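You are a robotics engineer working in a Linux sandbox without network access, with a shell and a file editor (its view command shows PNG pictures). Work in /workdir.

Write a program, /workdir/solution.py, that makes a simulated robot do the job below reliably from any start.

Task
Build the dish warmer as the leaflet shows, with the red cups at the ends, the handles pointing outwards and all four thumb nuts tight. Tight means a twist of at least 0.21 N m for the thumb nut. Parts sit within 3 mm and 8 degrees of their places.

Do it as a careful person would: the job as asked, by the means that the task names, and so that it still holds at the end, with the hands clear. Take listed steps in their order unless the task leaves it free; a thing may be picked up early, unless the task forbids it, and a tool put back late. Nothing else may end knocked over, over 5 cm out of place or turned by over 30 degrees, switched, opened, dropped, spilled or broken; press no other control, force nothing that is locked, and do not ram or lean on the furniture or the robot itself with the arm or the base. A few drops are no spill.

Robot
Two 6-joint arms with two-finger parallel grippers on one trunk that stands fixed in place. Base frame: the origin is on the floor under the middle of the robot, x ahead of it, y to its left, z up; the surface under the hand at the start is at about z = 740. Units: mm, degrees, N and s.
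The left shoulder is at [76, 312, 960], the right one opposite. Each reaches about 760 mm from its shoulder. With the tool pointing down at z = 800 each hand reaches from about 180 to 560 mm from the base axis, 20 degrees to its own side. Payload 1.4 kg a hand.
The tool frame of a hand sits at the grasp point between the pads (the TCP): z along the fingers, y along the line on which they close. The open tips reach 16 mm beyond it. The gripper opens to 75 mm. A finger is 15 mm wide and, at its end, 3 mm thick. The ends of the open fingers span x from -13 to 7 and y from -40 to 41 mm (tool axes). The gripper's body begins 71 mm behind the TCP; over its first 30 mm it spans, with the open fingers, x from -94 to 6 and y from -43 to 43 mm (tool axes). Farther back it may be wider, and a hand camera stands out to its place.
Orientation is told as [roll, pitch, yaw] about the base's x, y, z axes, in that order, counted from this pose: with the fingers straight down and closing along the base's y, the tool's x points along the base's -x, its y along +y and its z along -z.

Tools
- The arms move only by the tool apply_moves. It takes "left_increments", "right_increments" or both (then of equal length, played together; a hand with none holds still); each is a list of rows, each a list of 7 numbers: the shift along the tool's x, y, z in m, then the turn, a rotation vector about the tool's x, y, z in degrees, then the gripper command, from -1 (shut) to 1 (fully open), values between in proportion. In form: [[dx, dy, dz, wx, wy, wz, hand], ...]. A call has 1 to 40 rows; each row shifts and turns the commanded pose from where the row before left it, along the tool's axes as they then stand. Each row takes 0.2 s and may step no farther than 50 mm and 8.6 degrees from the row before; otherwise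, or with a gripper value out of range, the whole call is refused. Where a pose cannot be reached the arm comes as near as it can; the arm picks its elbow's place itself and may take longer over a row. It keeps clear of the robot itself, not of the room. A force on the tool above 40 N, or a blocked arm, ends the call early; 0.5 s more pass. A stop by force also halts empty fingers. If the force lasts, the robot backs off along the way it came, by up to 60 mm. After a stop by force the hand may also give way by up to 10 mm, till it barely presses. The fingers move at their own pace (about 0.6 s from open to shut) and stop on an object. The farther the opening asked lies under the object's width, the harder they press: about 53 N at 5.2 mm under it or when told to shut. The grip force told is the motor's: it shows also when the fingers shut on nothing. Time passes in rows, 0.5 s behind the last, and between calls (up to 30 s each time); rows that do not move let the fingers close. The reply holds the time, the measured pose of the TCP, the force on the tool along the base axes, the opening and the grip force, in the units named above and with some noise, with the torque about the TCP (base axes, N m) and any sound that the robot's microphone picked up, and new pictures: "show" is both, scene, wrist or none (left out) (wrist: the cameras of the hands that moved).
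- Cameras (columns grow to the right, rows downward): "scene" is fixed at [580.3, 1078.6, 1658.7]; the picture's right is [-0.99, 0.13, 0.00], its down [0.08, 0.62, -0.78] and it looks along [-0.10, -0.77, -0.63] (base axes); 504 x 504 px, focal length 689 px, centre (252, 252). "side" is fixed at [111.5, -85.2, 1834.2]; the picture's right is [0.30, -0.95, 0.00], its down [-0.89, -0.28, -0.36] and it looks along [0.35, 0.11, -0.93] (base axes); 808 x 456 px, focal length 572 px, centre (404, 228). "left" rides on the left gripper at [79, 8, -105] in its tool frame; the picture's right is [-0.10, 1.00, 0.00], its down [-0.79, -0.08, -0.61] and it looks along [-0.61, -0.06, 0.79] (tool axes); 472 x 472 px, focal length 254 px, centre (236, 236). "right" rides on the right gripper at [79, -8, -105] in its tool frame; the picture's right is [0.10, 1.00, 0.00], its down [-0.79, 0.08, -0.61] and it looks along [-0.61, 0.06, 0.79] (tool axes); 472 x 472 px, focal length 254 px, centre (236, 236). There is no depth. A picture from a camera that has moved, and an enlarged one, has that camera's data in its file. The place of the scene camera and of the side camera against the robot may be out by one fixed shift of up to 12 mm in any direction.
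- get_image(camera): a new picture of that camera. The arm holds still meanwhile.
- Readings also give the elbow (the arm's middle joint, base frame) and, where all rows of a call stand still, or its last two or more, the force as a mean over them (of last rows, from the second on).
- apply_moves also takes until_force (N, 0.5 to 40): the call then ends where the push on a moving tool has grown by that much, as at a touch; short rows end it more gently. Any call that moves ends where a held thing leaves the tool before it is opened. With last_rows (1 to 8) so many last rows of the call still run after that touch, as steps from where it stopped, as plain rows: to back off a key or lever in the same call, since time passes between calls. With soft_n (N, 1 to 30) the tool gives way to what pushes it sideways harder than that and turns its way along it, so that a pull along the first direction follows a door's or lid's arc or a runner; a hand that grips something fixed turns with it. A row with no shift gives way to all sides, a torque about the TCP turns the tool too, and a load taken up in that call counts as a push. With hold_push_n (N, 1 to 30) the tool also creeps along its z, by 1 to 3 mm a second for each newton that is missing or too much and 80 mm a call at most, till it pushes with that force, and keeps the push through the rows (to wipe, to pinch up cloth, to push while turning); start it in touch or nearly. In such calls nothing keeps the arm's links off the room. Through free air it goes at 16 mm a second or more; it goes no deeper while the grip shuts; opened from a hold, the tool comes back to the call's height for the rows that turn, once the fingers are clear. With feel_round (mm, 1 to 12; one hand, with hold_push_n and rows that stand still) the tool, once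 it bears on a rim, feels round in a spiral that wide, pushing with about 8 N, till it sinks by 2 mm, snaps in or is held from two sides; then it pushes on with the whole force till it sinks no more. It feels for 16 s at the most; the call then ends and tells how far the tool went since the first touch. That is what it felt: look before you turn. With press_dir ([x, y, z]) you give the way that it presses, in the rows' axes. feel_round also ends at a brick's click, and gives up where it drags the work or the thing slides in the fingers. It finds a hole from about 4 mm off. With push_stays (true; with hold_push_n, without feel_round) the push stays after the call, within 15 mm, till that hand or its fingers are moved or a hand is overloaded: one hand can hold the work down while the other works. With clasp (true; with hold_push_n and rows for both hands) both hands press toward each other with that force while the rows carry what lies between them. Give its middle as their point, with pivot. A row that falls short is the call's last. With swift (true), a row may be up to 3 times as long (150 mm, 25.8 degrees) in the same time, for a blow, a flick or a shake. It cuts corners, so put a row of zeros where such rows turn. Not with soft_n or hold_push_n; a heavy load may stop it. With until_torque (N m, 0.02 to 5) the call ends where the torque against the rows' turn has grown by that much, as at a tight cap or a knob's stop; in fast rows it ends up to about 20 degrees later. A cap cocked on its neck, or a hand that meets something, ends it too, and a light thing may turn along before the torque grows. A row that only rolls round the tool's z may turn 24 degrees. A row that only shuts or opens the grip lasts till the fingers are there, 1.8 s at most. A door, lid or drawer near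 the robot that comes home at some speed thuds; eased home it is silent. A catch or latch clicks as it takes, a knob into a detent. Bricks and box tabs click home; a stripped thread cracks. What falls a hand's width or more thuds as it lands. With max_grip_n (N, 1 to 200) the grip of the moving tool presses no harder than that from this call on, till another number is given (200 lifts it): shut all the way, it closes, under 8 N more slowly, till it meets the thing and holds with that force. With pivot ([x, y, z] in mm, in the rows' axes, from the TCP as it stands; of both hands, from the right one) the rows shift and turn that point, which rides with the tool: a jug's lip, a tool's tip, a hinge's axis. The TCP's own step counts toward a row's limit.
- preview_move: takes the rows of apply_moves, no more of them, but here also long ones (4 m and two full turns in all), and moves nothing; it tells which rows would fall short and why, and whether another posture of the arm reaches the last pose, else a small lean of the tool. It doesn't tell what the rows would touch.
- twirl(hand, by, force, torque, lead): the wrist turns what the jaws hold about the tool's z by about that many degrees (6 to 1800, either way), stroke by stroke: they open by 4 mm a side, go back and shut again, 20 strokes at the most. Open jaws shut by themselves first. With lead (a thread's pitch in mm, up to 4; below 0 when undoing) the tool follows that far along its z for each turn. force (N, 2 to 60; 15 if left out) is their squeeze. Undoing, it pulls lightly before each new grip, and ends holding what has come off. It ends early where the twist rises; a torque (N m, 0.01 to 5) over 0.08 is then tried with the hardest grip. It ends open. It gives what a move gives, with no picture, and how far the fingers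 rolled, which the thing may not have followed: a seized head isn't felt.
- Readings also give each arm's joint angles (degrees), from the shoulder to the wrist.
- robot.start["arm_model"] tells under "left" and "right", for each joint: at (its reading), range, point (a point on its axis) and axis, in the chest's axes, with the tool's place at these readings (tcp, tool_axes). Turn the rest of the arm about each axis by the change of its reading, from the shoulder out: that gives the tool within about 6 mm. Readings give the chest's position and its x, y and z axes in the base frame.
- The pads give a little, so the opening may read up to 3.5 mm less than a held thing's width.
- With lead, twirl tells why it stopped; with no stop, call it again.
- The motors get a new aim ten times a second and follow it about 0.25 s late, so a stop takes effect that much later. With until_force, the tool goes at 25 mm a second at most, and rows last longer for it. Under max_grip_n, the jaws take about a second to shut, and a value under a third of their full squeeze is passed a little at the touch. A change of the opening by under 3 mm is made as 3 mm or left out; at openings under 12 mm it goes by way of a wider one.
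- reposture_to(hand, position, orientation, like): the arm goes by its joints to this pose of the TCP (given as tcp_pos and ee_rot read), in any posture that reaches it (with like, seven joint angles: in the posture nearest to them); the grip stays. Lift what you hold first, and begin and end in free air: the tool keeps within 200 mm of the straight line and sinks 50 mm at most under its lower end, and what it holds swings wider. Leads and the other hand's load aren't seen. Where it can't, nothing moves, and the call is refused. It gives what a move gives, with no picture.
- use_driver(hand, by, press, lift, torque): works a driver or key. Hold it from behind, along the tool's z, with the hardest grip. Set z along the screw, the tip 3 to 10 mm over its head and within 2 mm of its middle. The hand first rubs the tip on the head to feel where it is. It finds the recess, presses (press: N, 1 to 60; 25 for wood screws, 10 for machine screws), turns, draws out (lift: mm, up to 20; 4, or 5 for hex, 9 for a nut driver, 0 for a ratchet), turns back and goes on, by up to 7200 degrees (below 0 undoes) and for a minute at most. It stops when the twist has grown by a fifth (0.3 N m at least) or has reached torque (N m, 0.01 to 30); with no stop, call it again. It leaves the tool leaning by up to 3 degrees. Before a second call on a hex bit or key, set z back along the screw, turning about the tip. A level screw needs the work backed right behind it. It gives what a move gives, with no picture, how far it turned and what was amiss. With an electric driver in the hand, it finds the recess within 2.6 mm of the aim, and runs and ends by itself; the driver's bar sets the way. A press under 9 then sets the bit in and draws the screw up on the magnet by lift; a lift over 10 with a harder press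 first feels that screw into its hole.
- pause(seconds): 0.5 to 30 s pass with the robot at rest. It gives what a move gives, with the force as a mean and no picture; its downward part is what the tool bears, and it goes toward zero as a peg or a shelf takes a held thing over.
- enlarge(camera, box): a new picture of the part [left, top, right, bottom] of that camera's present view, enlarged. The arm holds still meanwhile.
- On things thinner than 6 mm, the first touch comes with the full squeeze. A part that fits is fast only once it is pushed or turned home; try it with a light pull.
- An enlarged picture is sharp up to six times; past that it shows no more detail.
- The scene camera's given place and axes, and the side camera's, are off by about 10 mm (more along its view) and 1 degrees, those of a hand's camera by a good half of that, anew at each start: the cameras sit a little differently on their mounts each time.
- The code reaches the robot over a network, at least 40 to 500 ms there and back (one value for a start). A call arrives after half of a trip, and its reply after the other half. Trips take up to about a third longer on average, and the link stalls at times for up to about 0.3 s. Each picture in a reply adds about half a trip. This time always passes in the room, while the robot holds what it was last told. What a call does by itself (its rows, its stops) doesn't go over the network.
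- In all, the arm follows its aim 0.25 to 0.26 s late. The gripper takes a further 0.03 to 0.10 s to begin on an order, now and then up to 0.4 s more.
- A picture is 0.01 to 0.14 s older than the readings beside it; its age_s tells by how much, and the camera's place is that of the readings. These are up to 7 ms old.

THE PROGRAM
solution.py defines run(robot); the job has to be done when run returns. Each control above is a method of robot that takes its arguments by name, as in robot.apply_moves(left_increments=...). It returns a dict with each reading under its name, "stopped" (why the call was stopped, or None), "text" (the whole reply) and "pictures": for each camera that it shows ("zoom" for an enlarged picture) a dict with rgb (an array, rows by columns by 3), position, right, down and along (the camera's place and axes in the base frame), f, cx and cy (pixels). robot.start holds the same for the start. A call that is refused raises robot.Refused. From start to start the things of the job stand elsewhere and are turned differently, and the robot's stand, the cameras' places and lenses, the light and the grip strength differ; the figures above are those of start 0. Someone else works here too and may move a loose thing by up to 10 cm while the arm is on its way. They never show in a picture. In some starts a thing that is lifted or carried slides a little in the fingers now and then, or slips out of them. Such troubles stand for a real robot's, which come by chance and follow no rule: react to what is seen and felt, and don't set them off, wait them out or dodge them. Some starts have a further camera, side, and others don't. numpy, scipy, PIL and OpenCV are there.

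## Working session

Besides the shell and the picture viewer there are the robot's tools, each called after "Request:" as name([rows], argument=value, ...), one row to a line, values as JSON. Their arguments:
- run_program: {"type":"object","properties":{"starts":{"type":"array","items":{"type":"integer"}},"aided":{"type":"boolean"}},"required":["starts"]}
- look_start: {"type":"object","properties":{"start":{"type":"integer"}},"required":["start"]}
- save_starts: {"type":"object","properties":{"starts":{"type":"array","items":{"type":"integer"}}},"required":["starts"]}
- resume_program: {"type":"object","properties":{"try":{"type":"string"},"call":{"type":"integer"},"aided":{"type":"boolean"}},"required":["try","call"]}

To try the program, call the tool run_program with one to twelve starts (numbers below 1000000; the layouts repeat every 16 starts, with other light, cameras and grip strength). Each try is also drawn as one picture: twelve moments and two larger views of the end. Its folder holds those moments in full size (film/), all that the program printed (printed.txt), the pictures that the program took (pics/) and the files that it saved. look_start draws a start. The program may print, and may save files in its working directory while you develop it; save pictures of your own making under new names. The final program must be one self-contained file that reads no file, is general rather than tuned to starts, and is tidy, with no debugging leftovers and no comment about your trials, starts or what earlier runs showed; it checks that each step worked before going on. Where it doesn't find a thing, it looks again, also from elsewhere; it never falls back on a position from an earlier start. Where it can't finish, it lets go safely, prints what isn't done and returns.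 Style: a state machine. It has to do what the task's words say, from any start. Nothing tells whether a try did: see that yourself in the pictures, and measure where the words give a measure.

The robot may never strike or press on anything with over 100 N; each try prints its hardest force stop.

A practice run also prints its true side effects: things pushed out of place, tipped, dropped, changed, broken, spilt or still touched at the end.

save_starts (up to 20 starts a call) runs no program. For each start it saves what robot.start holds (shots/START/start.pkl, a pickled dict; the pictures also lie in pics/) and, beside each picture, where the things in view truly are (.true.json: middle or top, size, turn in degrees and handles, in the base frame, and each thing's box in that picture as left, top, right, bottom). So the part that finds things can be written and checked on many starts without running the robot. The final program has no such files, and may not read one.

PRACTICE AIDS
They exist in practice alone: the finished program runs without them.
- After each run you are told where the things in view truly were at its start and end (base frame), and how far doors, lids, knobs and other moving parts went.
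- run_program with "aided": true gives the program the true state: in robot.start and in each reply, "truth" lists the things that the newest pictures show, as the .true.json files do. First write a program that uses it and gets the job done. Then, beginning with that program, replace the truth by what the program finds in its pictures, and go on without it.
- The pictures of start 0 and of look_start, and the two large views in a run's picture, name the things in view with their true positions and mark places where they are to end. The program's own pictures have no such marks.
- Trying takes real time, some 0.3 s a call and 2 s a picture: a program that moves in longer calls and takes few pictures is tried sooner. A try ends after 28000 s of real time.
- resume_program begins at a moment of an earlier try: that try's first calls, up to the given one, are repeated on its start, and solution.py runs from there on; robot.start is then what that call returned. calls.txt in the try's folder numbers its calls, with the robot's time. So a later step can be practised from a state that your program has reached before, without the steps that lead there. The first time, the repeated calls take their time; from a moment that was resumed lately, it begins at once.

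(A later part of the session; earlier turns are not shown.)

```bash
cd /workdir && cat dev/src/25_parts.py dev/src/27_hand.py dev/src/33_kinds.py
```

```text
# ---------------------------------------------------------------- the parts

ORIGIN = np.zeros(3)
UP, UNDER, OUT, IN = (0, 1), (0, -1), (1, 0), (-1, 0)
PLATE, ROD_TOP = 14.4, 105.0
RODS = np.array([[x, y, 0.0] for x in (-145, 145) for y in (45, -45)])
RINGS = np.array([[x, 12, 0.0] for x in (-90, -30, 30, 90)])
PEG = np.array([0, -44, 0.0])


def base_shape():
    """The origin lies on the table under the plate's middle, and x runs along the plate."""
    shape = Shape(4.0)
    shape.solid(corners((-165, -65, 0), (165, 65, PLATE)))
    for s in (-1, 1):
        shape.line((-162, 65 * s, PLATE), (162, 65 * s, PLATE), Z, s * Y, bevel=3.0)
        shape.line((165 * s, -62, PLATE), (165 * s, 62, PLATE), Z, s * X, bevel=3.0)
    for ring, (radius, wall) in itertools.product(RINGS, ((24.2, IN), (27.7, OUT))):
        shape.circle(ring + (PLATE + 4) * Z, radius, UP, wall, shading=1)
        shape.circle(ring + PLATE * Z, radius, UNDER, wall, shading=1, weight=0.6)
    for rod in RODS:
        shape.flank(rod + (PLATE + 2) * Z, 3.95, ROD_TOP - 3, 3.95, weight=0.7)
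        shape.circle(rod + ROD_TOP * Z, 3.0, UP, (1, 1), weight=0.5)
        shape.drum(rod, 4.1, PLATE, ROD_TOP)
    shape.flank(PEG + PLATE * Z, 3.95, PLATE + 13, 3.95)
    shape.drum(PEG, 4.1, PLATE, PLATE + 14)
    return shape


def round_shape(radius, height, holes=(0.0, 0.0), foot=0.0, side_weight=1.0):
    """A drum about its middle, with holes in its top and bottom; its lowest bit may recede."""
    shape = Shape(2.0)
    low, high = foot - height / 2, height / 2
    shape.circle(high * Z, radius, UP, OUT)
    shape.circle(low * Z, radius, UNDER, OUT, weight=side_weight)
    for hole, z, face in zip(holes, (high, -high), (UP, UNDER)):
        if hole:
            shape.circle(z * Z, hole, face, face)
    shape.flank(low * Z, radius, high, radius, weight=side_weight)
    shape.drum(ORIGIN, radius, -high, high)
    return shape


def snuffer_shape():
    """The origin lies where the straight foot goes over into the cone."""
    shape = Shape(1.5)
    shape.circle(-12 * Z, 12.0, UNDER, OUT)
    shape.circle(-12 * Z, 4.5, UNDER, UNDER)
    profile = [(-12, 12.0), (0, 12.0), (18, 4.0), (23, 5.5)]
    for (low, radius), (high, top_radius) in zip(profile, profile[1:]):
        shape.flank(low * Z, radius, high, top_radius)
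    shape.circle(23 * Z, 5.5, (0.4, 1), (1, -0.3))
    shape.drum(ORIGIN, 12.0, -12, 0)
    shape.drum(ORIGIN, 12.0, 0, 25, 4.0)
    return shape


def grid_shape():
    shape = Shape(4.0)
    for x in (-145, 145):
        shape.bar((x - 11, -60, -6), (x + 11, 60, 6), 0.0)
    for y in (-56, -19, 19, 56):
        shape.bar((-134, y - 4, -6), (134, y + 4, 6), 0.6, along=[0])
    for rod, s in itertools.product(RODS, (-1, 1)):
        shape.circle(rod + 6 * s * Z, 4.75, (0, s), (0, s))
    return shape


def handle_shape():
    """The origin lies in the middle of the bar with the holes, and x points to the grip."""
    shape = Shape(3.0)
    shape.bar((-11, -60, -5), (11, 60, 5), 0.0)
    shape.bar((36.5, -40, -5), (52, 40, 11), 3.0)
    for s in (-1, 1):
        shape.bar((11, 32 * s - 5, -5), (36.5, 32 * s + 5, 5), 0.6, along=[0])
        shape.circle(45 * s * Y + 5 * Z, 4.75, UP, UP)
        shape.circle(45 * s * Y - 5 * Z, 4.75, UNDER, UNDER)
    return shape


def board_shape(length, pegs):
    """One of the boards that the parts are laid out on; the origin lies in its top."""
    shape = Shape(5.0)
    shape.solid(corners((-95, -length / 2, -8), (95, length / 2, 0)))
    for s in (-1, 1):
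        shape.line((95 * s, -length / 2, 0), (95 * s, length / 2, 0), Z, s * X, shading=1)
        shape.line((-95, s * length / 2, 0), (95, s * length / 2, 0), Z, s * Y, shading=1)
    for peg in np.array(pegs, float):
        shape.flank(peg, 3.5, 10, 3.5, weight=2)
        shape.drum(peg, 4.5, 0, 12)
    return shape


def finger_outline(opening):
    """The dark outline of both fingers as the hand's camera sees it, in the tool's frame."""
    shape = Shape(1.5)
    back = [(6.2, 3.1, 13.4), (6.2, 7.5, -11.6), (6.3, 11.6, -21.6), (6.3, 18.0, -36.5)]
    face = [(-9.0, 0.1, 11.4), (-22.0, 0.4, -2.8), (-30.0, 1.0, -11.8)]
    tip = [(7.3, 0.6, 14.1), (7.3, 2.5, 14.1)]
    for s in (-1, 1):
        for line, outside, count in ((back, s * Y, 1), (face, -s * Y, 1), (tip, Z, 6)):
            points = (np.array(line) + opening / 2 * Y) * [1, s, 1]
            for start, end in zip(points, points[1:]):
                shape.line(start, end, outside, (X - Z + outside) / 3, shading=1, weight=count)
    return shape


# A finger at some places along the tool's z: how far it reaches to -x, and how thick it is.
FINGER = np.array([(-71.0, -94.0, 15.0), (-47.0, -64.0, 23.0), (-11.6, -30.0, 7.5), (16.0, -6.0, 2.7)])
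FINGER_BACK = 6.3


def hand_screens(opening):
    """The solids of a hand that block the sight of its own camera, in the tool's frame."""
    pieces = [corners((-100, -55, -200), (8, 55, -64))]
    for s, k in itertools.product((-1, 1), range(3)):
        pieces.append([(x, s * (opening / 2 + y), z + 0.8) for z, far, thick in FINGER[k:k + 2]
                       for x, y in ((FINGER_BACK + 0.8, -0.8), (FINGER_BACK + 0.8, thick + 0.8),
                                    (far - 0.8, -0.8), (far - 0.8, 3))])
    return np.array([hull(piece) for piece in pieces])


@lru_cache(maxsize=None)
def hand_balls():
    """Balls that make up the shut hand, its camera and its wrist: [x, y, z, radius, finger]."""
    balls = [(79, 0, -105, 26, 0), (40, 0, -122, 16, 0), (-44, 0, -125, 48, 0), (-44, 0, -170, 66, 0)]
    balls += [(x, y, -85, 14, 0) for x in np.linspace(-83, -5, 5) for y in np.linspace(-34, 34, 4)]
    for z in (14.6, 11, 7, 2, -4, -11, -19, -28, -38, -49, -61):
        far, thick = (np.interp(z, FINGER[:, 0], FINGER[:, k]) for k in (1, 2))
        radius = thick / 2
        count = int((FINGER_BACK - far) / max(5, 1.5 * radius)) + 1
        balls += [(x, s * radius, z, radius, s) for s in (-1, 1)
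                  for x in np.linspace(far + radius, FINGER_BACK - radius, count)]
    return np.array(balls)


def hand_clearance(tools, opening, solids, enough):
    """How far the hand stays from everything at each of its poses."""
    balls = hand_balls()
    apart = np.reshape(opening, (-1, 1)) / 2 * tools[:, :3, 1]
    points = place(tools, balls[:, :3]) + balls[:, 4:] * apart[:, None]
    return clearance(points, balls[:, 3], solids, enough).min(-1)


# ---------------------------------------------------------------- kinds of things and their seats

@dataclass
class Site:
    """Two opposite faces that the fingers can hold: their middle, normal, distance and height."""
    point: np.ndarray
    axis: np.ndarray
    width: float
    height: float


@dataclass(eq=False)
class Kind:
    name: str
    shape: Shape
    colour: str
    count: int
    rests: list                  # how it may rest: a tilt about its x, and headings worth trying
    lean: float                  # how far it may lean beyond that
    sites: tuple = ()
    round: bool = False
    mirror: np.ndarray = None    # an axis about which half a turn changes nothing
    weight: float = 0.0

    def resting(self):
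        """Its resting poses over the origin of the table."""
        for tilt, headings in self.rests:
            frame = spin(tilt, X)
            frame[2, 3] = TABLE - place(frame, self.shape.skin)[:, 2].min()
            yield from spin(np.array(headings, float)) @ frame

    def alike(self, frame):
        """The poses in which it looks as in this one."""
        frames = frame[None]
        if self.round:
            frames = frame @ spin(np.degrees(np.arctan2(frame[2, 1], frame[2, 0])) + every(15))
        if self.mirror is not None:
            frames = np.concatenate([frames, frames @ spin(180, self.mirror)])
        return frames

    def nearest(self, goal, frame):
        """Of the poses in which it looks as in the goal, the one least turned from the frame."""
        goals = [goal] if self.mirror is None else [goal, goal @ spin(180, self.mirror)]
        if self.round:
            goals = [pose(g[:3, 3], rot(swing(frame[:3, 2], g[:3, 2])) @ frame[:3, :3]) for g in goals]
        return min(goals, key=lambda g: np.linalg.norm(gap(frame, g)[3:]))


def every(step, end=360):
    return np.arange(0.0, end, step)


UPRIGHT = (0, [0])
NUT_HEIGHT = 14.0
BASE = Kind("base", base_shape(), "green", 1, [(0, every(6))], 0.5, weight=15.0, sites=[
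    Site(rod + 86 * Z, axis, 8, 0) for rod in RODS for axis in disc(1, 0, 18)[:9]])
RED_CUP, BLUE_CUP = (
    Kind(colour + " cup", round_shape(23.5, 20, (20.6, 0)), colour, 2, [UPRIGHT], 8,
         [Site(ORIGIN, Y, 47, 20)], round=True) for colour in ("red", "blue"))
LIGHT = Kind("tea light", round_shape(19, 16), "white", 4, [UPRIGHT], 8,
             [Site(ORIGIN, Y, 38, 16)], round=True)
SNUFFER = Kind("snuffer", snuffer_shape(), "brass", 1, [UPRIGHT, (90, every(24))], 8,
               [Site(-6 * Z, Y, 24, 12)], round=True)
PILLAR = Kind("pillar", round_shape(10, 55, (4.5, 4.5)), "white", 4, [UPRIGHT, (90, every(15, 180))],
              5, [Site(ORIGIN, Y, 20, 55), Site(ORIGIN, Z, 55, 0)], round=True, mirror=Y)
GRID = Kind("grid", grid_shape(), "black", 1, [(0, every(4, 180))], 1, mirror=Z, weight=2.0, sites=[
    Site(np.array([x, y, 0]), X, 22, 12) for x in (-145, 145) for y in (-37.5, 0, 37.5)])
HANDLE = Kind("handle", handle_shape(), "brown", 2, [(0, every(9))], 4, [
    Site(ORIGIN, X, 22, 10), Site(np.array([44.2, 0, 3]), X, 15.5, 16),
    Site(np.array([24, 32, 0]), Y, 10, 10), Site(np.array([24, -32, 0]), Y, 10, 10)])
NUT = Kind("thumb nut", round_shape(14, NUT_HEIGHT, (4.5, 4.5), 4), "brass", 4,
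           [UPRIGHT, (25, every(60))], 8, [Site(2 * Z, Y, 28, 10)], round=True)
BOARDS = [Kind("board", board_shape(length, pegs), "pale", 1, [(0, every(4, 33) - 16)], 0.5)
          for length, pegs in ((280, [(69, y, 0) for y in (-105, -35, 35, 105)]), (240, [(11, -96, 0)]))]
PARTS = [RED_CUP, BLUE_CUP, LIGHT, SNUFFER, PILLAR, GRID, HANDLE, NUT]


@dataclass(eq=False)
class Seat:
    """The place of a part on the base."""
    kind: Kind
    frame: np.ndarray
    entry: float         # how far over its seat the part first meets what takes it
    drop: float = 1.0    # how far over its seat it may be let go


def seats():
    """All the seats, in the order of the leaflet."""
    pillar_top = PLATE + 55
    grid_top, handle_top = pillar_top + 12, pillar_top + 22
    cups = zip((RED_CUP, BLUE_CUP, BLUE_CUP, RED_CUP), RINGS)
    return (
        [Seat(kind, pose(ring + (PLATE + 10) * Z), 4, 0) for kind, ring in cups]
        + [Seat(LIGHT, pose(ring + (PLATE + 19) * Z), 9, 3) for ring in RINGS]
        + [Seat(SNUFFER, pose(PEG + (PLATE + 12) * Z), 14, 2)]
        + [Seat(PILLAR, pose(rod + (PLATE + 27.5) * Z), ROD_TOP - PLATE, 2) for rod in RODS]
        + [Seat(GRID, pose((pillar_top + 6) * Z), ROD_TOP - pillar_top)]
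        + [Seat(HANDLE, spin(turn) @ pose((145, 0, grid_top + 5)), ROD_TOP - grid_top, 2)
           for turn in (0, 180)]
        + [Seat(NUT, pose(rod + (handle_top + NUT_HEIGHT / 2) * Z), ROD_TOP - handle_top, 10)
           for rod in RODS])
```

```bash
cd /workdir && cat dev/src/30_view.py dev/src/35_find.py
```

```text
# ---------------------------------------------------------------- fitting shapes to pictures

RANDOM = np.random.default_rng(0)

# The range of each colour in log(red / green), log(blue / green) and log(green).
COLOURS = {
    "red": ((0.42, -0.52, 0), (3, 0.2, 6)),
    "blue": ((-0.9, -0.05, 0), (0.12, 3, 6)),
    "green": ((-0.9, -0.6, 0), (0.0, -0.12, 6)),
    "white": ((-0.12, -0.31, 4.6), (0.16, 0.1, 6)),
    "black": ((-0.05, -0.36, 0), (0.26, 0.1, 4.75)),
    "brass": ((-0.1, -5, 0), (0.8, -0.82, 6)),
    "brown": ((0.46, -0.8, 0), (0.9, -0.3, 6)),
    "pale": ((0.03, -0.52, 4.4), (0.29, -0.25, 6)),
}


class View:
    """A picture, the pose of its camera and the solids known to block its sight."""

    def __init__(self, picture, camera, screens=NOTHING):
        self.rgb = np.ascontiguousarray(picture["rgb"], np.uint8)
        self.size = np.array(self.rgb.shape[1::-1])
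        self.f, self.centre = picture["f"], np.array([picture["cx"], picture["cy"]]) - 0.5
        self.camera, self.screens = camera, screens
        self.suggestions, self._fields = {}, {}

    @cached_property
    def tone(self):
        return cv2.GaussianBlur(16 * np.sqrt(self.rgb.astype(np.float32) + 4), (0, 0), 0.8)

    @cached_property
    def halved(self):
        cx, cy = (self.centre + 0.5) / 2
        small = cv2.resize(self.rgb, None, fx=0.5, fy=0.5, interpolation=cv2.INTER_AREA)
        return View(dict(rgb=small, f=self.f / 2, cx=cx, cy=cy), self.camera, self.screens)

    @cached_property
    def hues(self):
        logs = np.log(cv2.GaussianBlur(self.rgb, (0, 0), 0.8).astype(np.float32) + 4)
        return cv2.transform(logs, np.array([[1.0, -1, 0], [0, -1, 1], [0, 1, 0]]))

    def coloured(self, colour):
        return cv2.inRange(self.hues, *COLOURS[colour])

    @property
    def eye(self):
        return self.camera[:3, 3]

    def project(self, points):
        local = (points - self.eye) @ self.camera[:3, :3]
        return self.centre + self.f * local[..., :2] / np.maximum(local[..., 2:], 1)

    def ray(self, pixels):
        local = np.insert((pixels - self.centre) / self.f, 2, 1.0, axis=-1)
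        return local @ self.camera[:3, :3].T

    def on_level(self, pixels, z):
        ray = self.ray(pixels)
        return self.eye + ray * (z - self.eye[2]) / np.minimum(ray[..., 2:], -1e-3)

    def inside(self, pixels, margin=3):
        return ((pixels >= margin) & (pixels < self.size - margin)).all(-1)

    def field(self, blur):
        """The direction of the sharp edges near each pixel, as a doubled angle."""
        if not self._fields:
            gx, gy = (cv2.Sobel(self.tone, -1, k, 1 - k) / 8 for k in (1, 0))
            xx, xy, yy = (np.einsum("ijk,ijk->ij", a, b) for a, b in ((gx, gx), (gx, gy), (gy, gy)))
            strength = np.sqrt(xx + yy)
            sharp = np.maximum(strength - cv2.GaussianBlur(strength, (0, 0), 2.5), 0)
            scale = sharp ** 2 / (sharp ** 2 + 1.5 ** 2) / (xx + yy + 1e-3)
            self._fields[0] = np.dstack([(xx - yy) * scale, 2 * xy * scale])
        if blur not in self._fields:
            self._fields[blur] = cv2.GaussianBlur(self._fields[0], (0, 0), blur) * max(1, blur / 1.3)
        return self._fields[blur]


def sample(image, pixels):
    return cv2.remap(image, np.ascontiguousarray(pixels, np.float32), None, cv2.INTER_LINEAR)


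class Trace:
    """The edges of a shape where a view should show them, and how they move with its pose."""

    def __init__(self, view, shape, frame, screens=NOTHING, most=None):
        points, tangents, bright, weight = shape.outline(frame, view.eye)
        keep = np.flatnonzero((weight > 0) & view.inside(view.project(points)))
        framed = weight[keep].sum() / max(weight.sum(), 1)
        if most and len(keep) > most:
            keep = keep[np.linspace(0, len(keep) - 1, most).astype(int)]
        if len(shape.solids) > 2:
            keep = keep[~hidden(points[keep], view.eye, shape.solids_at(frame), 1.3)]
        bare = max(len(keep), 1)
        keep = keep[~hidden(points[keep], view.eye, np.concatenate([view.screens, screens]))]
        self.seen = framed * len(keep) / bare
        self.view, self.keep, self.points, self.weight = view, keep, points[keep], weight[keep]
        self.pixels = view.project(self.points)
        axes = view.camera[:3, :3].T
        depth = (self.points - view.eye) @ axes[2]
        slant = (self.pixels - view.centre) / view.f
        shift = (axes[:2] - slant[..., None] * axes[2]) * (view.f / depth)[:, None, None]
        lever = (self.points - frame[:3, 3])[:, None]
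        self.motion = np.concatenate([shift, np.cross(lever, shift) * RAD], -1)
        self.along = unit(np.einsum("nij,nj->ni", shift, tangents[keep]))
        self.normal = self.along[:, ::-1] * [1, -1]
        self.across = np.einsum("ni,nij->nj", self.normal, self.motion)
        self.shading = np.sign(np.einsum("nj,nj->n", self.across[:, :3], bright[keep]))
        nx, ny = self.normal.T
        self.doubled = np.c_[nx * nx - ny * ny, 2 * nx * ny] * self.weight[:, None]

    def match(self, steps, blur):
        """How well the picture's edges agree with the trace after each of the steps."""
        moved = self.pixels + (steps @ self.motion.reshape(-1, 6).T).reshape(len(steps), -1, 2)
        found = sample(self.view.field(blur), moved)
        return found.reshape(len(steps), -1) @ self.doubled.ravel() / self.weight.sum()

    def peaks(self, reach):
        """Offsets along the normals, and strengths, of the edges within reach of the trace."""
        offsets = np.arange(-reach - 1, reach + 1.1, 0.5)
        line = self.pixels[:, None] + offsets[:, None] * self.normal[:, None]
        tone = sum(sample(self.view.tone, line + k * self.along[:, None]) for k in (-1.5, 0, 1.5))
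        slope = (tone[:, 2:] - tone[:, :-2]) / 3
        size = np.linalg.norm(slope, axis=2)
        before, here, after = size[:, :-2], size[:, 1:-1], size[:, 2:]
        peak = (here >= before) & (here > after)
        peak &= slope[:, 1:-1].sum(2) * self.shading[:, None] >= 0
        fine = 0.25 * (before - after) / np.minimum(before - 2 * here + after, -1e-6)
        strength = peak * here ** 2 / (here ** 2 + 4.0 ** 2)
        return offsets[2:-2] + fine.clip(-0.25, 0.25), strength


@dataclass
class Fit:
    frame: np.ndarray
    information: np.ndarray    # what the pictures alone tell about the pose
    support: float             # share of the visible edges that were found
    seen: float                # share of the edges that were visible
    vagueness: float           # by what share the thing's size may be out

    @property
    def merit(self):
        return self.support * min(1, 0.5 + self.seen)


def search(view, shape, frame, doubt, screens):
    """Tries many poses within the doubt, ever closer round the best ones."""
    trace = Trace(view, shape, frame, screens, most=130)
    if len(trace.keep) < 8:
        return frame
    root = np.linalg.cholesky(doubt)
    stretch = trace.across @ root
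    sizes, ways = np.linalg.eigh(stretch.T @ stretch / len(stretch))
    sizes, ways = np.sqrt(np.maximum(sizes, 1e-6)), root @ ways
    blurs = [b for b in (8, 5, 3, 2, 1.3) if b <= max(2, sizes.max() / 2)]
    count = int(np.clip(30 * np.prod(np.maximum(1, sizes / blurs[0])), 400, 4000))
    tries = RANDOM.normal(size=(count, 6)) * 1.2 * (sizes > 0.5)
    for blur in blurs:
        for _ in range(2):
            score = trace.match(tries @ ways.T, blur) - 0.004 * np.sum(tries ** 2, 1)
            best = tries[np.argsort(-score)[:25]]
            shake = RANDOM.normal(size=(250, 6)) * np.minimum(0.7 * blur / sizes, 0.5)
            tries = np.vstack([best, np.repeat(best, 10, 0) + shake * (sizes > 0.5)])
    return nudged(frame, ways @ best[0])


def fit(view, shape, guess, doubt, screens, frame):
    """Draws a shape from a start near the guess onto the edges of a view."""
    prior = np.linalg.inv(doubt)
    for reach, widths in ((6, (2.5, 1.8, 1.3, 1.0)), (3, (1.0, 0.8, 0.7, 0.7))):
        trace = Trace(view, shape, frame, screens, most=400)
        if len(trace.keep) < 6:
            return Fit(guess, np.zeros((6, 6)), 0.0, 0.0, 0.0)
        offsets, strength = trace.peaks(reach)
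        step, pull = np.zeros(6), gap(frame, guess)
        for width in widths:
            miss = offsets - (trace.across @ step)[:, None]
            share = strength * np.exp(-0.5 * (miss / width) ** 2)
            total = share.sum(1)
            trust = trace.weight * total / (total + 0.15) / (1 + width ** 2)
            target = (share * miss).sum(1) / (total + 1e-9)
            information = trace.across.T @ (trace.across * trust[:, None])
            step += np.linalg.solve(information + prior,
                                    trace.across.T @ (trust * target) + prior @ (pull - step))
        frame = nudged(frame, step)
    found = (strength * np.exp(-0.5 * (miss / 1.1) ** 2)).max(1)
    return Fit(frame, information, float(np.average(found, weights=trace.weight)), trace.seen,
               0.15 / np.linalg.norm(np.ptp(trace.points, axis=0) + 1))


def best_fit(view, shape, guess, doubt, screens=NOTHING, searches=2):
    """The best of a fit that starts at the guess and of some that search round it first."""
    starts = [guess] + [search(view, shape, guess, doubt, screens) for _ in range(searches)]
    if searches and view.f > 2 * np.linalg.norm(guess[:3, 3] - view.eye):
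        starts.append(best_fit(view.halved, shape, guess, doubt, screens, searches).frame)
    fits = [fit(view, shape, guess, doubt, screens, start) for start in starts]
    return max(fits, key=lambda fitted: fitted.merit)


def about(eye, frame, slack):
    """The doubt about where a camera sees a thing, from the doubt about the camera's pose."""
    lever = np.eye(6)
    lever[:3, 3:] = np.cross(np.eye(3), frame[:3, 3] - eye).T * RAD
    return lever @ slack @ lever.T


def blur_of(fitted, eye, slack):
    """The doubt left by a fit: that of its edges, of the camera's pose and of the thing's size."""
    sight = np.r_[fitted.frame[:3, 3] - eye, 0, 0, 0] * fitted.vagueness
    return (2 * np.linalg.inv(fitted.information + 1e-4 * np.eye(6))
            + about(eye, fitted.frame, slack) + np.outer(sight, sight))


# ---------------------------------------------------------------- finding things

SLACK = spread(0.7, 0.7, 0.2, 0.2)    # how well the pose of a calibrated camera is known
EXACT = spread(0.1, 0.1, 0.02, 0.02)


def lit_patches(shape, frame):
    """The patches of a shape that face the lamps, and their normals."""
    normals = shape.patches[1] @ frame[:3, :3].T
    return place(frame, shape.patches[0])[normals[:, 2] > 0.6], normals[normals[:, 2] > 0.6]


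@dataclass(eq=False)
class Thing:
    kind: Kind
    frame: np.ndarray
    doubt: np.ndarray = None
    merit: float = 0.0

    @property
    def solids(self):
        return self.kind.shape.solids_at(self.frame)

    @property
    def skin(self):
        return place(self.frame, self.kind.shape.skin)

    def move(self, motion):
        turn = np.kron(np.eye(2), motion[:3, :3])
        self.frame, self.doubt = motion @ self.frame, turn @ self.doubt @ turn.T

    def sighted(self, view, screens=NOTHING, searches=2, more=0.0):
        """Fits the thing in a view; the support is cut down where the colour is wrong."""
        doubt = self.doubt + about(view.eye, self.frame, SLACK) + more
        fitted = best_fit(view, self.kind.shape, self.frame, doubt, screens, searches)
        points, normals = lit_patches(self.kind.shape, fitted.frame)
        points = points[(np.sum(normals * unit(view.eye - points), 1) > 0.2)
                        & view.inside(view.project(points))]
        points = points[::len(points) // 60 + 1]
        points = points[~hidden(points, view.eye, np.concatenate([view.screens, screens]))]
        if len(points) > 5:
            share = sample(view.coloured(self.kind.colour), view.project(points)[None]).mean() / 255
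            fitted.support *= min(1, 0.5 + share)
        return fitted

    def update(self, frame, blur):
        gain = self.doubt @ np.linalg.inv(self.doubt + blur)
        self.frame = nudged(self.frame, gain @ gap(self.frame, frame))
        self.doubt = self.doubt - gain @ self.doubt

    def weigh(self, views, screens=NOTHING):
        """Refines the pose in all the views that show it, and notes how well they bear it out."""
        sums = np.array([0.2, 0.5])
        for view in views:
            if view.inside(view.project(self.skin)).any():
                fitted = self.sighted(view, screens, searches=1)
                if fitted.seen > 0.3:
                    sums += fitted.seen ** 2 * np.array([fitted.support, 1])
                    if fitted.support > 0.5:
                        self.update(fitted.frame, blur_of(fitted, view.eye, SLACK))
        self.merit = sums[0] / sums[1]

    def track(self, view, screens, drift, jump):
        """Follows the thing into a new view; it has drifted a little, or else it has jumped."""
        self.doubt = self.doubt + drift
        fitted = self.sighted(view, screens)
        if fitted.support < 0.7:
            wider = self.sighted(view, screens, 4, jump)
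            fitted = wider if wider.merit > fitted.merit + 0.03 else fitted
        log('    track', self.kind.name, 'sup %.2f seen %.2f' % (fitted.support, fitted.seen), gap(self.frame, fitted.frame), shot(view, self.kind, fitted.frame, screens))  #dev
        if fitted.support < 0.48 or fitted.seen < 0.04:
            return False
        step, blur = gap(self.frame, fitted.frame), blur_of(fitted, view.eye, EXACT)
        if step @ np.linalg.solve(self.doubt + blur, step) > 20:
            self.doubt = self.doubt + jump
        self.update(fitted.frame, blur)
        self.merit = fitted.support
        return True

    def overlaps(self, other):
        """Whether the two would have to go through one another."""
        if np.linalg.norm(gap(self.frame, other.frame)[:3]) > 250:
            return False
        if (self.kind in BOARDS) != (other.kind in BOARDS):
            return False
        return any((clearance(place(a.frame, a.kind.shape.core), 0, b.solids, 0, -np.inf) < -2.5).any()
                   for a, b in ((self, other), (other, self)))


def solids_of(things):
    return np.concatenate([NOTHING] + [thing.solids for thing in things])


def scan(view, kind):
    """Resting poses at which the colours and edges of a view suggest a thing, the best first."""
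    shape, found = kind.shape, []
    size = np.ptp(shape.skin, axis=0).max()
    stride = 2 if size < 100 else 3 if size < 200 else 4
    mask = cv2.erode(view.coloured(kind.colour), np.ones((2, 2)))
    rows, columns = np.nonzero(cv2.dilate(mask, np.ones((stride ** 2 + 1,) * 2))[::stride, ::stride])
    pixels = np.c_[columns, rows] * stride
    for rest in kind.resting():
        tops = lit_patches(shape, rest)[0]
        mark = tops.mean(0) if kind in BOARDS else min(tops, key=lambda p: np.hypot(p[0], p[1]))
        spots = view.on_level(pixels, mark[2] + (4 if size < 200 else 0)) - mark
        spots = spots[(spots[:, 0] > 130) & (spots[:, 0] < 790) & (abs(spots[:, 1]) < 680)]
        cells = (spots[:, :2] // max(70, size / 2)) @ [1, 1000]
        for steps in (spots[cells == key] for key in np.unique(cells)):
            middle = steps.mean(0)
            trace = Trace(view, shape, shifted(rest, middle), most=70 if size < 200 else 120)
            if trace.seen > 0.25 and len(trace.keep) > 10:
                score = trace.match(np.c_[steps - middle, 0 * steps], stride) * min(1, 0.5 + trace.seen)
                for _ in range(2):
                    best = score.argmax()
                    found.append((score[best], shifted(rest, steps[best])))
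                    score[np.linalg.norm(steps - steps[best], axis=1) < 25] = -1
    chosen = []
    for score, frame in sorted(found, key=lambda item: -item[0])[:300]:
        near = [other for other in chosen if np.linalg.norm(frame[:3, 3] - other[:3, 3]) < 22]
        if score > 0.12 and len(near) < 3 and all(
                np.linalg.norm(gap(frame, other)[3:]) > 20 for other in near):
            chosen.append(frame)
    return chosen[:8 + 2 * kind.count]


def suggestions(view, kind):
    """The things of a kind that one view seems to show."""
    if kind not in view.suggestions:
        view.suggestions[kind] = []
        for frame in scan(view, kind):
            thing = Thing(kind, frame, spread(4, 4, kind.lean, 5))
            fitted = thing.sighted(view, searches=0)
            if fitted.support > 0.52 and fitted.seen > 0.3:
                thing.update(fitted.frame, blur_of(fitted, view.eye, SLACK))
                view.suggestions[kind].append(replace(thing, merit=fitted.merit))
    return [replace(thing) for thing in view.suggestions[kind]]


def identify(views, kinds, known):
    """The things of these kinds that the views show besides the known ones, the surest first."""
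    candidates = [thing for view in views for kind in kinds for thing in suggestions(view, kind)]
    weighed, found, screens = [], [], solids_of(known)
    for thing in sorted(candidates, key=lambda thing: -thing.merit):
        twins = [other for other in weighed if other.kind is thing.kind and other.overlaps(thing)]
        if len(twins) < 3 and not any(thing.overlaps(other) for other in known):
            thing.weigh(views, screens)
            weighed.append(thing)
    for thing in sorted(weighed, key=lambda thing: -thing.merit):
        fellows = sum(other.kind is thing.kind for other in [*known, *found])
        if (thing.merit > 0.52 and fellows < thing.kind.count
                and not any(thing.overlaps(other) for other in found)):
            found.append(thing)
    return found
```

```bash
cd /workdir && cat dev/src/40_arm.py dev/src/45_calib.py dev/src/50_move.py
```

```text
# ---------------------------------------------------------------- the arms

STIFFNESS = np.array([1.4, 1.4, 1.4, 0.7, 0.2, 0.2])    # of the joints, in N m a degree


class Setback(Exception):
    """A step has not gone as it was meant to."""


class Chain:
    """An arm's kinematics as its motors read them: yaw, three pitches, wrist yaw and roll."""

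    def __init__(self, model, chest):
        real = [0, 1, 3, 4, 5, 6]
        self.zero, self.limits = np.array(model["at"])[real], np.array(model["range"])[real]
        self.axes = unit(np.array(model["axis"])[real])
        self.points = np.array(model["point"])[real] + chest
        axes = Rotation.from_matrix(np.array(model["tool_axes"]).T).as_matrix()
        self.tool = pose(np.add(model["tcp"], chest), axes)
        self.wrist = self.points[4] + self.axes[4] * (self.axes[4] @ (self.points[5] - self.points[4]))

    def forward(self, joints):
        out = np.eye(4)
        for k, (axis, point) in enumerate(zip(self.axes, self.points)):
            turn = rot(np.multiply.outer(joints[..., k] - self.zero[k], axis))
            out = out @ pose(point - turn @ point, turn)
        return out @ self.tool

    def inverse(self, tool):
        """Joint angles with the elbow up; not a number where the pose is out of reach."""
        def about(axis, a, b):
            flat = np.sum(a * b, -1) - np.sum(a * axis, -1) * np.sum(b * axis, -1)
            return np.degrees(np.arctan2(np.sum(np.cross(a, b) * axis, -1), flat))

        def turned(axis, degrees):
            return rot(np.multiply.outer(degrees, axis))

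        def flat(v):
            return v - np.multiply.outer(v @ pitch, pitch)

        yaw, pitch, _, _, swivel, roll = self.axes
        foot, shoulder, elbow, cuff = self.points[:4]
        moved = tool @ inv(self.tool)
        wrist = place(moved, self.wrist) - foot
        q1 = about(yaw, self.wrist - foot, wrist)
        back = turned(yaw, -q1)
        rotation, wrist = back @ moved[..., :3, :3], (back @ wrist[..., None])[..., 0] + foot
        side = np.cross(swivel, roll) @ pitch
        q5 = np.degrees(np.arcsin(np.clip(rotation @ roll @ pitch, -1, 1))
                        - np.arcsin(roll @ pitch)) * np.sign(side)
        total = about(pitch, turned(swivel, q5) @ roll, rotation @ roll)
        rest = turned(swivel, -q5) @ turned(pitch, -total) @ rotation
        q6 = about(roll, swivel, rest @ swivel)
        reach = flat(wrist - turned(pitch, total) @ (self.wrist - cuff) - shoulder)
        upper, lower = flat(elbow - shoulder), flat(cuff - elbow)
        cosine = (np.sum(reach ** 2, -1) - upper @ upper - lower @ lower) / (
            2 * np.linalg.norm(upper) * np.linalg.norm(lower))
        bend = about(pitch, upper, lower)
        q3 = np.sign(bend) * np.degrees(np.arccos(np.clip(cosine, -1, 1))) - bend
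        q2 = about(pitch, upper + turned(pitch, q3) @ lower, reach)
        joints = wrap(np.stack([q1, q2, q3, total - q2 - q3, q5, q6], -1) + self.zero)
        return np.where((abs(cosine) <= 1)[..., None], joints, np.nan)


def read_pose(reply, hand):
    turn = Rotation.from_euler("xyz", reply[hand + "_ee_rot"], degrees=True).as_matrix()
    return pose(reply[hand + "_tcp_pos"], turn @ DOWN)


def read_camera(picture):
    axes = np.array([picture[name] for name in ("right", "down", "along")]).T
    return pose(picture["position"], Rotation.from_matrix(axes).as_matrix())


class Friction:
    """Learns how far each joint's command has to lead the joint before it follows."""

    def __init__(self):
        self.state = np.array([[0, 0, -0.1, 0, 0, 0], [0.35, 1.05, 0.9, 0.85, 0.6, 0.75]]).T
        self.doubt = np.tile(np.eye(2) * 0.2 ** 2, (6, 1, 1))

    def lead(self, way):
        return self.state[:, 0] + way * self.state[:, 1]

    def learn(self, way, lead, moved):
        travel = np.linalg.norm(moved)
        self.doubt += np.eye(2) * (0.015 ** 2 + (0.0015 * travel) ** 2)
        for k in np.flatnonzero(way):
            row = np.array([1, way[k]])
            seen = lead[k] + (0.15 * way[k] if moved[k] * way[k] < 0.05 else 0)
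            gain = self.doubt[k] @ row / (row @ self.doubt[k] @ row + (0.17 + 0.01 * travel) ** 2)
            self.state[k] += gain * np.clip(seen - row @ self.state[k], -1, 1)
            self.doubt[k] -= np.outer(gain, row @ self.doubt[k])


class Arm:
    """One arm: where it is read to be, where it is told to be, and where it truly is."""

    def __init__(self, hand, start):
        self.hand, self.side = hand, 1 if hand == "left" else -1
        self.chain = Chain(start["arm_model"][hand], np.array(start["chest position"]))
        self.picture = start["pictures"][hand]
        self.given_mount = inv(read_pose(start, hand)) @ read_camera(self.picture)
        self.errors = np.zeros(18)    # joint offsets, then steps of the arm's stand and camera
        self.friction = Friction()
        self.load, self.burden = None, 0.0    # the thing in the hand, and the weight borne
        self.read(start)
        self.command, self.jaws = self.joints, self.opening

    def read(self, reply):
        joints = self.chain.inverse(read_pose(reply, self.hand))
        if self.load:
            self.load.move(self.tool_at(joints) @ inv(self.tool))
        self.joints = joints
        self.opening = reply[self.hand + "_grip_width"]

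    def stand(self, errors):
        foot = pose(self.chain.points[0])
        return nudged(foot, errors[6:12]) @ inv(foot)

    def tool_at(self, joints, errors=None):
        errors = self.errors if errors is None else errors
        return self.stand(errors) @ self.chain.forward(joints + errors[:6])

    def camera_at(self, joints, errors):
        return self.tool_at(joints, errors) @ nudged(self.given_mount, errors[12:])

    @property
    def tool(self):
        return self.tool_at(self.joints)

    @property
    def mount(self):
        return nudged(self.given_mount, self.errors[12:])

    def joints_for(self, tool):
        return self.chain.inverse(inv(self.stand(self.errors)) @ tool) - self.errors[:6]

    def room(self, joints):
        """Degrees left to the nearest joint limit or to a straight elbow; negative if none."""
        low, high = self.chain.limits.T + [[3, 3, 12, 3, 12, 3], [-3, -3, -3, -3, -12, -3]]
        return np.nan_to_num(np.minimum(joints - low, high - joints).min(-1), nan=-90)

    def sag(self, joints):
        """How far the burden bends the joints at each of these postures."""
        rise = self.chain.forward(joints[..., None, :] + 0.01 * np.eye(6))[..., 2, 3]
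        lever = (rise - self.chain.forward(joints)[..., None, 2, 3]) / (0.01 * RAD) / 1000
        return self.burden * lever / STIFFNESS

    def paced(self, path):
        """Postures along a finely given path, as far apart as one row may take them."""
        tools = self.chain.forward(path)
        steps = gap(tools[:-1], tools[1:])
        rows = np.maximum(np.linalg.norm(steps[:, :3], axis=1) / 42,
                          np.linalg.norm(steps[:, 3:], axis=1) / 7.5)
        reached = np.r_[0, rows.cumsum()]
        share = np.linspace(0, reached[-1], int(reached[-1]) + 2)[1:]
        return np.column_stack([np.interp(share, reached, joint) for joint in path.T])

    def commands(self, path):
        """The joint commands that take the arm along a path in spite of its friction."""
        path = np.vstack([self.joints, path])
        steps = np.diff(path, axis=0)
        ways = np.sign(steps) * (abs(steps) > 0.02) * (np.ptp(path, axis=0) > 0.08)
        for k in range(1, len(ways)):
            ways[k] = np.where(ways[k] == 0, ways[k - 1], ways[k])
        self.way = ways[-1]
        return path + self.sag(path) + self.friction.lead(np.vstack([ways[0], ways]))

    def rows(self, track):
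        """Joint commands as the rows of a move."""
        tools = self.chain.forward(track)
        steps = inv(tools[:-1]) @ tools[1:]
        grip = np.full(len(steps), np.clip(self.jaws / 37.5 - 1, -1, 1))
        return np.c_[steps[:, :3, 3] / 1000, rotvec(steps[:, :3, :3]), grip]


class Rig:
    """Sends the arms' moves to the robot and takes the pictures of the hand cameras."""

    def __init__(self, robot):
        self.robot = robot
        self.arms = {hand: Arm(hand, robot.start) for hand in HANDS}

    def call(self, name, **arguments):
        reply = getattr(self.robot, name)(**arguments)
        called(self, name, arguments, reply)  #dev
        for arm in self.arms.values():
            if arm.hand + "_tcp_pos" in reply:
                arm.read(reply)
        return reply

    def anchor(self, arm):
        """Makes the robot's own command known again; the hand has to be in free air."""
        tool = arm.chain.forward(arm.joints)
        turn = Rotation.from_matrix(tool[:3, :3] @ DOWN).as_euler("xyz", degrees=True)
        arm.command = arm.joints
        self.call("reposture_to", hand=arm.hand, position=tool[:3, 3].tolist(),
                  orientation=turn.tolist())

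    def play(self, commands, rest=0):
        """Runs the arms' joint commands together."""
        length = max(len(c) for c in commands.values())
        tracks = {arm: np.vstack([arm.command, c, np.tile(c[-1], (length - len(c) + rest, 1))])
                  for arm, c in commands.items()}
        if not all(np.isfinite(track).all() for track in tracks.values()):
            raise Setback("a pose is out of reach")
        while True:
            rows = {arm: arm.rows(track) for arm, track in tracks.items()}
            long = np.flatnonzero(np.any([
                (np.linalg.norm(r[:, :3], axis=1) > 0.049) | (np.linalg.norm(r[:, 3:6], axis=1) > 8.5)
                for r in rows.values()], 0))
            if not len(long):
                break
            tracks = {arm: np.insert(t, long + 1, (t[long] + t[long + 1]) / 2, 0)
                      for arm, t in tracks.items()}
        for first in range(0, len(next(iter(rows.values()))), 40):
            reply = self.call("apply_moves", **{
                arm.hand + "_increments": r[first:first + 40].tolist() for arm, r in rows.items()})
            if reply["stopped"]:
                raise Setback(reply["stopped"])
        for arm, track in tracks.items():
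            arm.command = track[-1]

    def follow(self, paths, free=True):
        """Takes the arms along paths of joint angles; free says that they touch nothing."""
        before = {arm: arm.joints for arm in paths}
        self.play({arm: arm.commands(path) for arm, path in paths.items()}, rest=2)
        for arm in paths:
            log('   ', arm.hand, len(paths[arm]), 'free' if free else 'touch', 'miss', gap(arm.tool_at(paths[arm][-1]), arm.tool), 'lead', arm.command - arm.joints, 'F', self.last[arm.hand + '_contact_force'], 'w', arm.opening)  #dev
            if free:
                lead = arm.command - arm.joints - arm.sag(arm.joints)
                arm.friction.learn(arm.way, lead, arm.joints - before[arm])

    def glide(self, goals, pace=14.0, free=True):
        """Takes the tools in step along straight lines, each through its list of poses."""
        paths, tools = {arm: [] for arm in goals}, {arm: arm.tool for arm in goals}
        for stage in zip(*goals.values()):
            steps = np.array([gap(tools[arm], goal) for arm, goal in zip(goals, stage)])
            count = int(max(np.linalg.norm(steps[:, :3], axis=1).max() / pace,
                            np.linalg.norm(steps[:, 3:], axis=1).max() / 5)) + 1
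            for arm, step, goal in zip(goals, steps, stage):
                line = nudged(tools[arm], np.outer(np.arange(1, count + 1) / count, step))
                paths[arm] += list(arm.joints_for(line))
                tools[arm] = goal
        self.follow({arm: np.array(path) for arm, path in paths.items()}, free)

    def jaws(self, openings, relax=False):
        """Opens or shuts the hands; relax takes off whatever the arms press with."""
        if relax:
            self.play({arm: arm.joints[None] + arm.friction.lead(0) for arm in openings})
        for arm, opening in openings.items():
            arm.jaws = opening
        self.play({arm: arm.command[None] for arm in openings}, rest=1)

    def look(self, arm, points=None, margin=0.0, box=None):
        """A view of the hand's camera, enlarged round the points or to a box if given."""
        camera = arm.tool @ arm.mount
        if points is not None:
            view = View(arm.picture, camera)
            pixels = view.project(points)
            depth = np.linalg.norm(points - view.eye, axis=1).min()
            half = np.clip(np.ptp(pixels, axis=0).max() / 2 + margin * view.f / depth, 75, 236)
            middle = np.clip((pixels.min(0) + pixels.max(0)) / 2, half, view.size - half)
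            box = np.r_[middle - half, middle + half]
        if box is None:
            picture = self.call("get_image", camera=arm.hand)["pictures"][arm.hand]
        else:
            box = [int(round(edge)) for edge in box]
            picture = self.call("enlarge", camera=arm.hand, box=box)["pictures"]["zoom"]
        return View(picture, camera, hand_screens(arm.opening) @ inv(arm.tool))


# ---------------------------------------------------------------- calibration

def whitener(fitted, eye, slack):
    """Turns the error of a fitted pose into standard deviations."""
    return np.linalg.inv(np.linalg.cholesky(blur_of(fitted, eye, slack)))


class Calibration:
    """Finds the arms' errors from what each camera sees of its fingers and of the base."""

    EXPECTED = np.array([2.0] * 6 + [3, 3, 3, 0.7, 1.2, 0.7] + [7, 6, 8, 0.5, 0.5, 0.5])

    def __init__(self, arms):
        self.arms = arms
        self.fingers, self.sightings = {arm: [] for arm in arms}, {arm: [] for arm in arms}
        self.places = []    # x, y and heading of the base wherever it has stood

    def add_fingers(self, arm, fitted):
        slack = spread(0.1, 0.1, 0.03, 0.03)
        self.fingers[arm].append((fitted.frame, whitener(fitted, arm.given_mount[:3, 3], slack)))

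    def add_place(self, frame):
        self.places.append([*frame[:2, 3], heading(frame)])

    def add_sighting(self, arm, view, fitted):
        white = whitener(fitted, view.eye, spread(0.4, 0.4, 0.12, 0.12))
        self.sightings[arm].append((arm.joints, view.camera, fitted.frame, white, len(self.places) - 1))

    @staticmethod
    def frames(places):
        places = np.reshape(places, (-1, 3))
        return shifted(spin(places[:, 2]), np.c_[places[:, :2], np.full(len(places), TABLE)])

    def residuals(self, values):
        out = [np.ravel(values[36:] - np.ravel(self.places)) / 100]
        for arm, errors in zip(self.arms, values[:36].reshape(2, 18)):
            out.append(errors / self.EXPECTED)
            tool = arm.given_mount @ inv(nudged(arm.given_mount, errors[12:]))
            out += [white @ gap(frame, tool) for frame, white in self.fingers[arm]]
            if self.sightings[arm]:
                joints, camera, frame, white, index = map(np.array, zip(*self.sightings[arm]))
                base = camera @ inv(arm.camera_at(joints, errors)) @ self.frames(values[36:])[index]
                out.append(np.ravel(white @ gap(frame, base)[..., None]))
        return np.concatenate(out)

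    def solve(self):
        """Corrects the arms and gives the pose of the base where it now stands."""
        start = np.concatenate([arm.errors for arm in self.arms] + self.places)
        values = least_squares(self.residuals, start, max_nfev=4).x
        values = least_squares(self.residuals, values, loss="soft_l1", f_scale=3, max_nfev=4).x
        for arm, errors in zip(self.arms, values[:36].reshape(2, 18)):
            arm.errors = errors
        self.places = values[36:].reshape(-1, 3).tolist()
        return self.frames(self.places)[-1] if self.places else None


# ---------------------------------------------------------------- free paths and viewpoints

SKY = 75.0    # no loose part stands higher than this over the table


def free_path(arm, goal, solids):
    """Postures from here to the goal, raised in the middle as far as it takes."""
    share = np.linspace(0, 1, 31)
    floor = hull(corners((-500, -1000, 0), (1200, 1000, TABLE + SKY - 25)))
    solids = np.concatenate([solids, floor[None]])
    best = None
    for lift in (0, 4, 9, 15, 22, 30, 40):
        bump = lift * np.sin(np.pi * share) ** 0.6
        path = arm.joints + np.outer(share, goal - arm.joints) + np.outer(bump, [0, -1, 0.4, 0, 0, 0])
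        tools = arm.tool_at(path)
        room = hand_clearance(tools, max(arm.opening, arm.jaws), solids, 30)
        if arm.load:
            skin = place(tools @ inv(arm.tool), arm.load.skin)
            room = np.minimum(room, clearance(skin, 0, solids, 30).min(-1))
        wanted = np.minimum(30, np.minimum(room[0] + 150 * share, room[-1] + 150 * (1 - share)))
        spare = (room - wanted).min()
        if best is None or spare > best[0]:
            best = spare, path
        if spare > -2:
            break
    return arm.paced(best[1])


def viewpoints(arm, target, distances, elevations, lowest):
    """Many postures from which the hand's camera has the target in the free part of its view."""
    count = 6000
    azimuth, rise = RANDOM.uniform(0, 360, count), RANDOM.uniform(*elevations, count)
    camera = spin(azimuth) @ spin(-90 - rise, X) @ spin(RANDOM.uniform(-180, 180, count))
    camera = shifted(camera, target)
    camera = camera @ pose(np.outer(-RANDOM.uniform(*distances, count), Z)) @ spin(-22, X)
    tools = camera @ inv(arm.mount)
    joints = arm.joints_for(tools)
    tcp = tools[:, :3, 3]
    good = (arm.room(joints) > 3) & (tools[:, 2, 2] < -0.6) & (tcp[:, 2] > TABLE + lowest)
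    good &= (np.minimum(tcp[:, 0], camera[:, 0, 3]) > 150) & (tcp[:, 1] * arm.side > -120)
    return joints[good]


def varied(postures, count, known):
    """Some of the postures that differ most from one another and from the known ones."""
    chosen = list(known)
    for _ in range(min(count, len(postures))):
        apart = np.linalg.norm((postures[:, None] - chosen) * [1, 1, 1, 1, 1, 0.5], axis=2).min(1)
        chosen.append(postures[apart.argmax()])
    return sorted(chosen[len(known):], key=lambda joints: joints[5])
```

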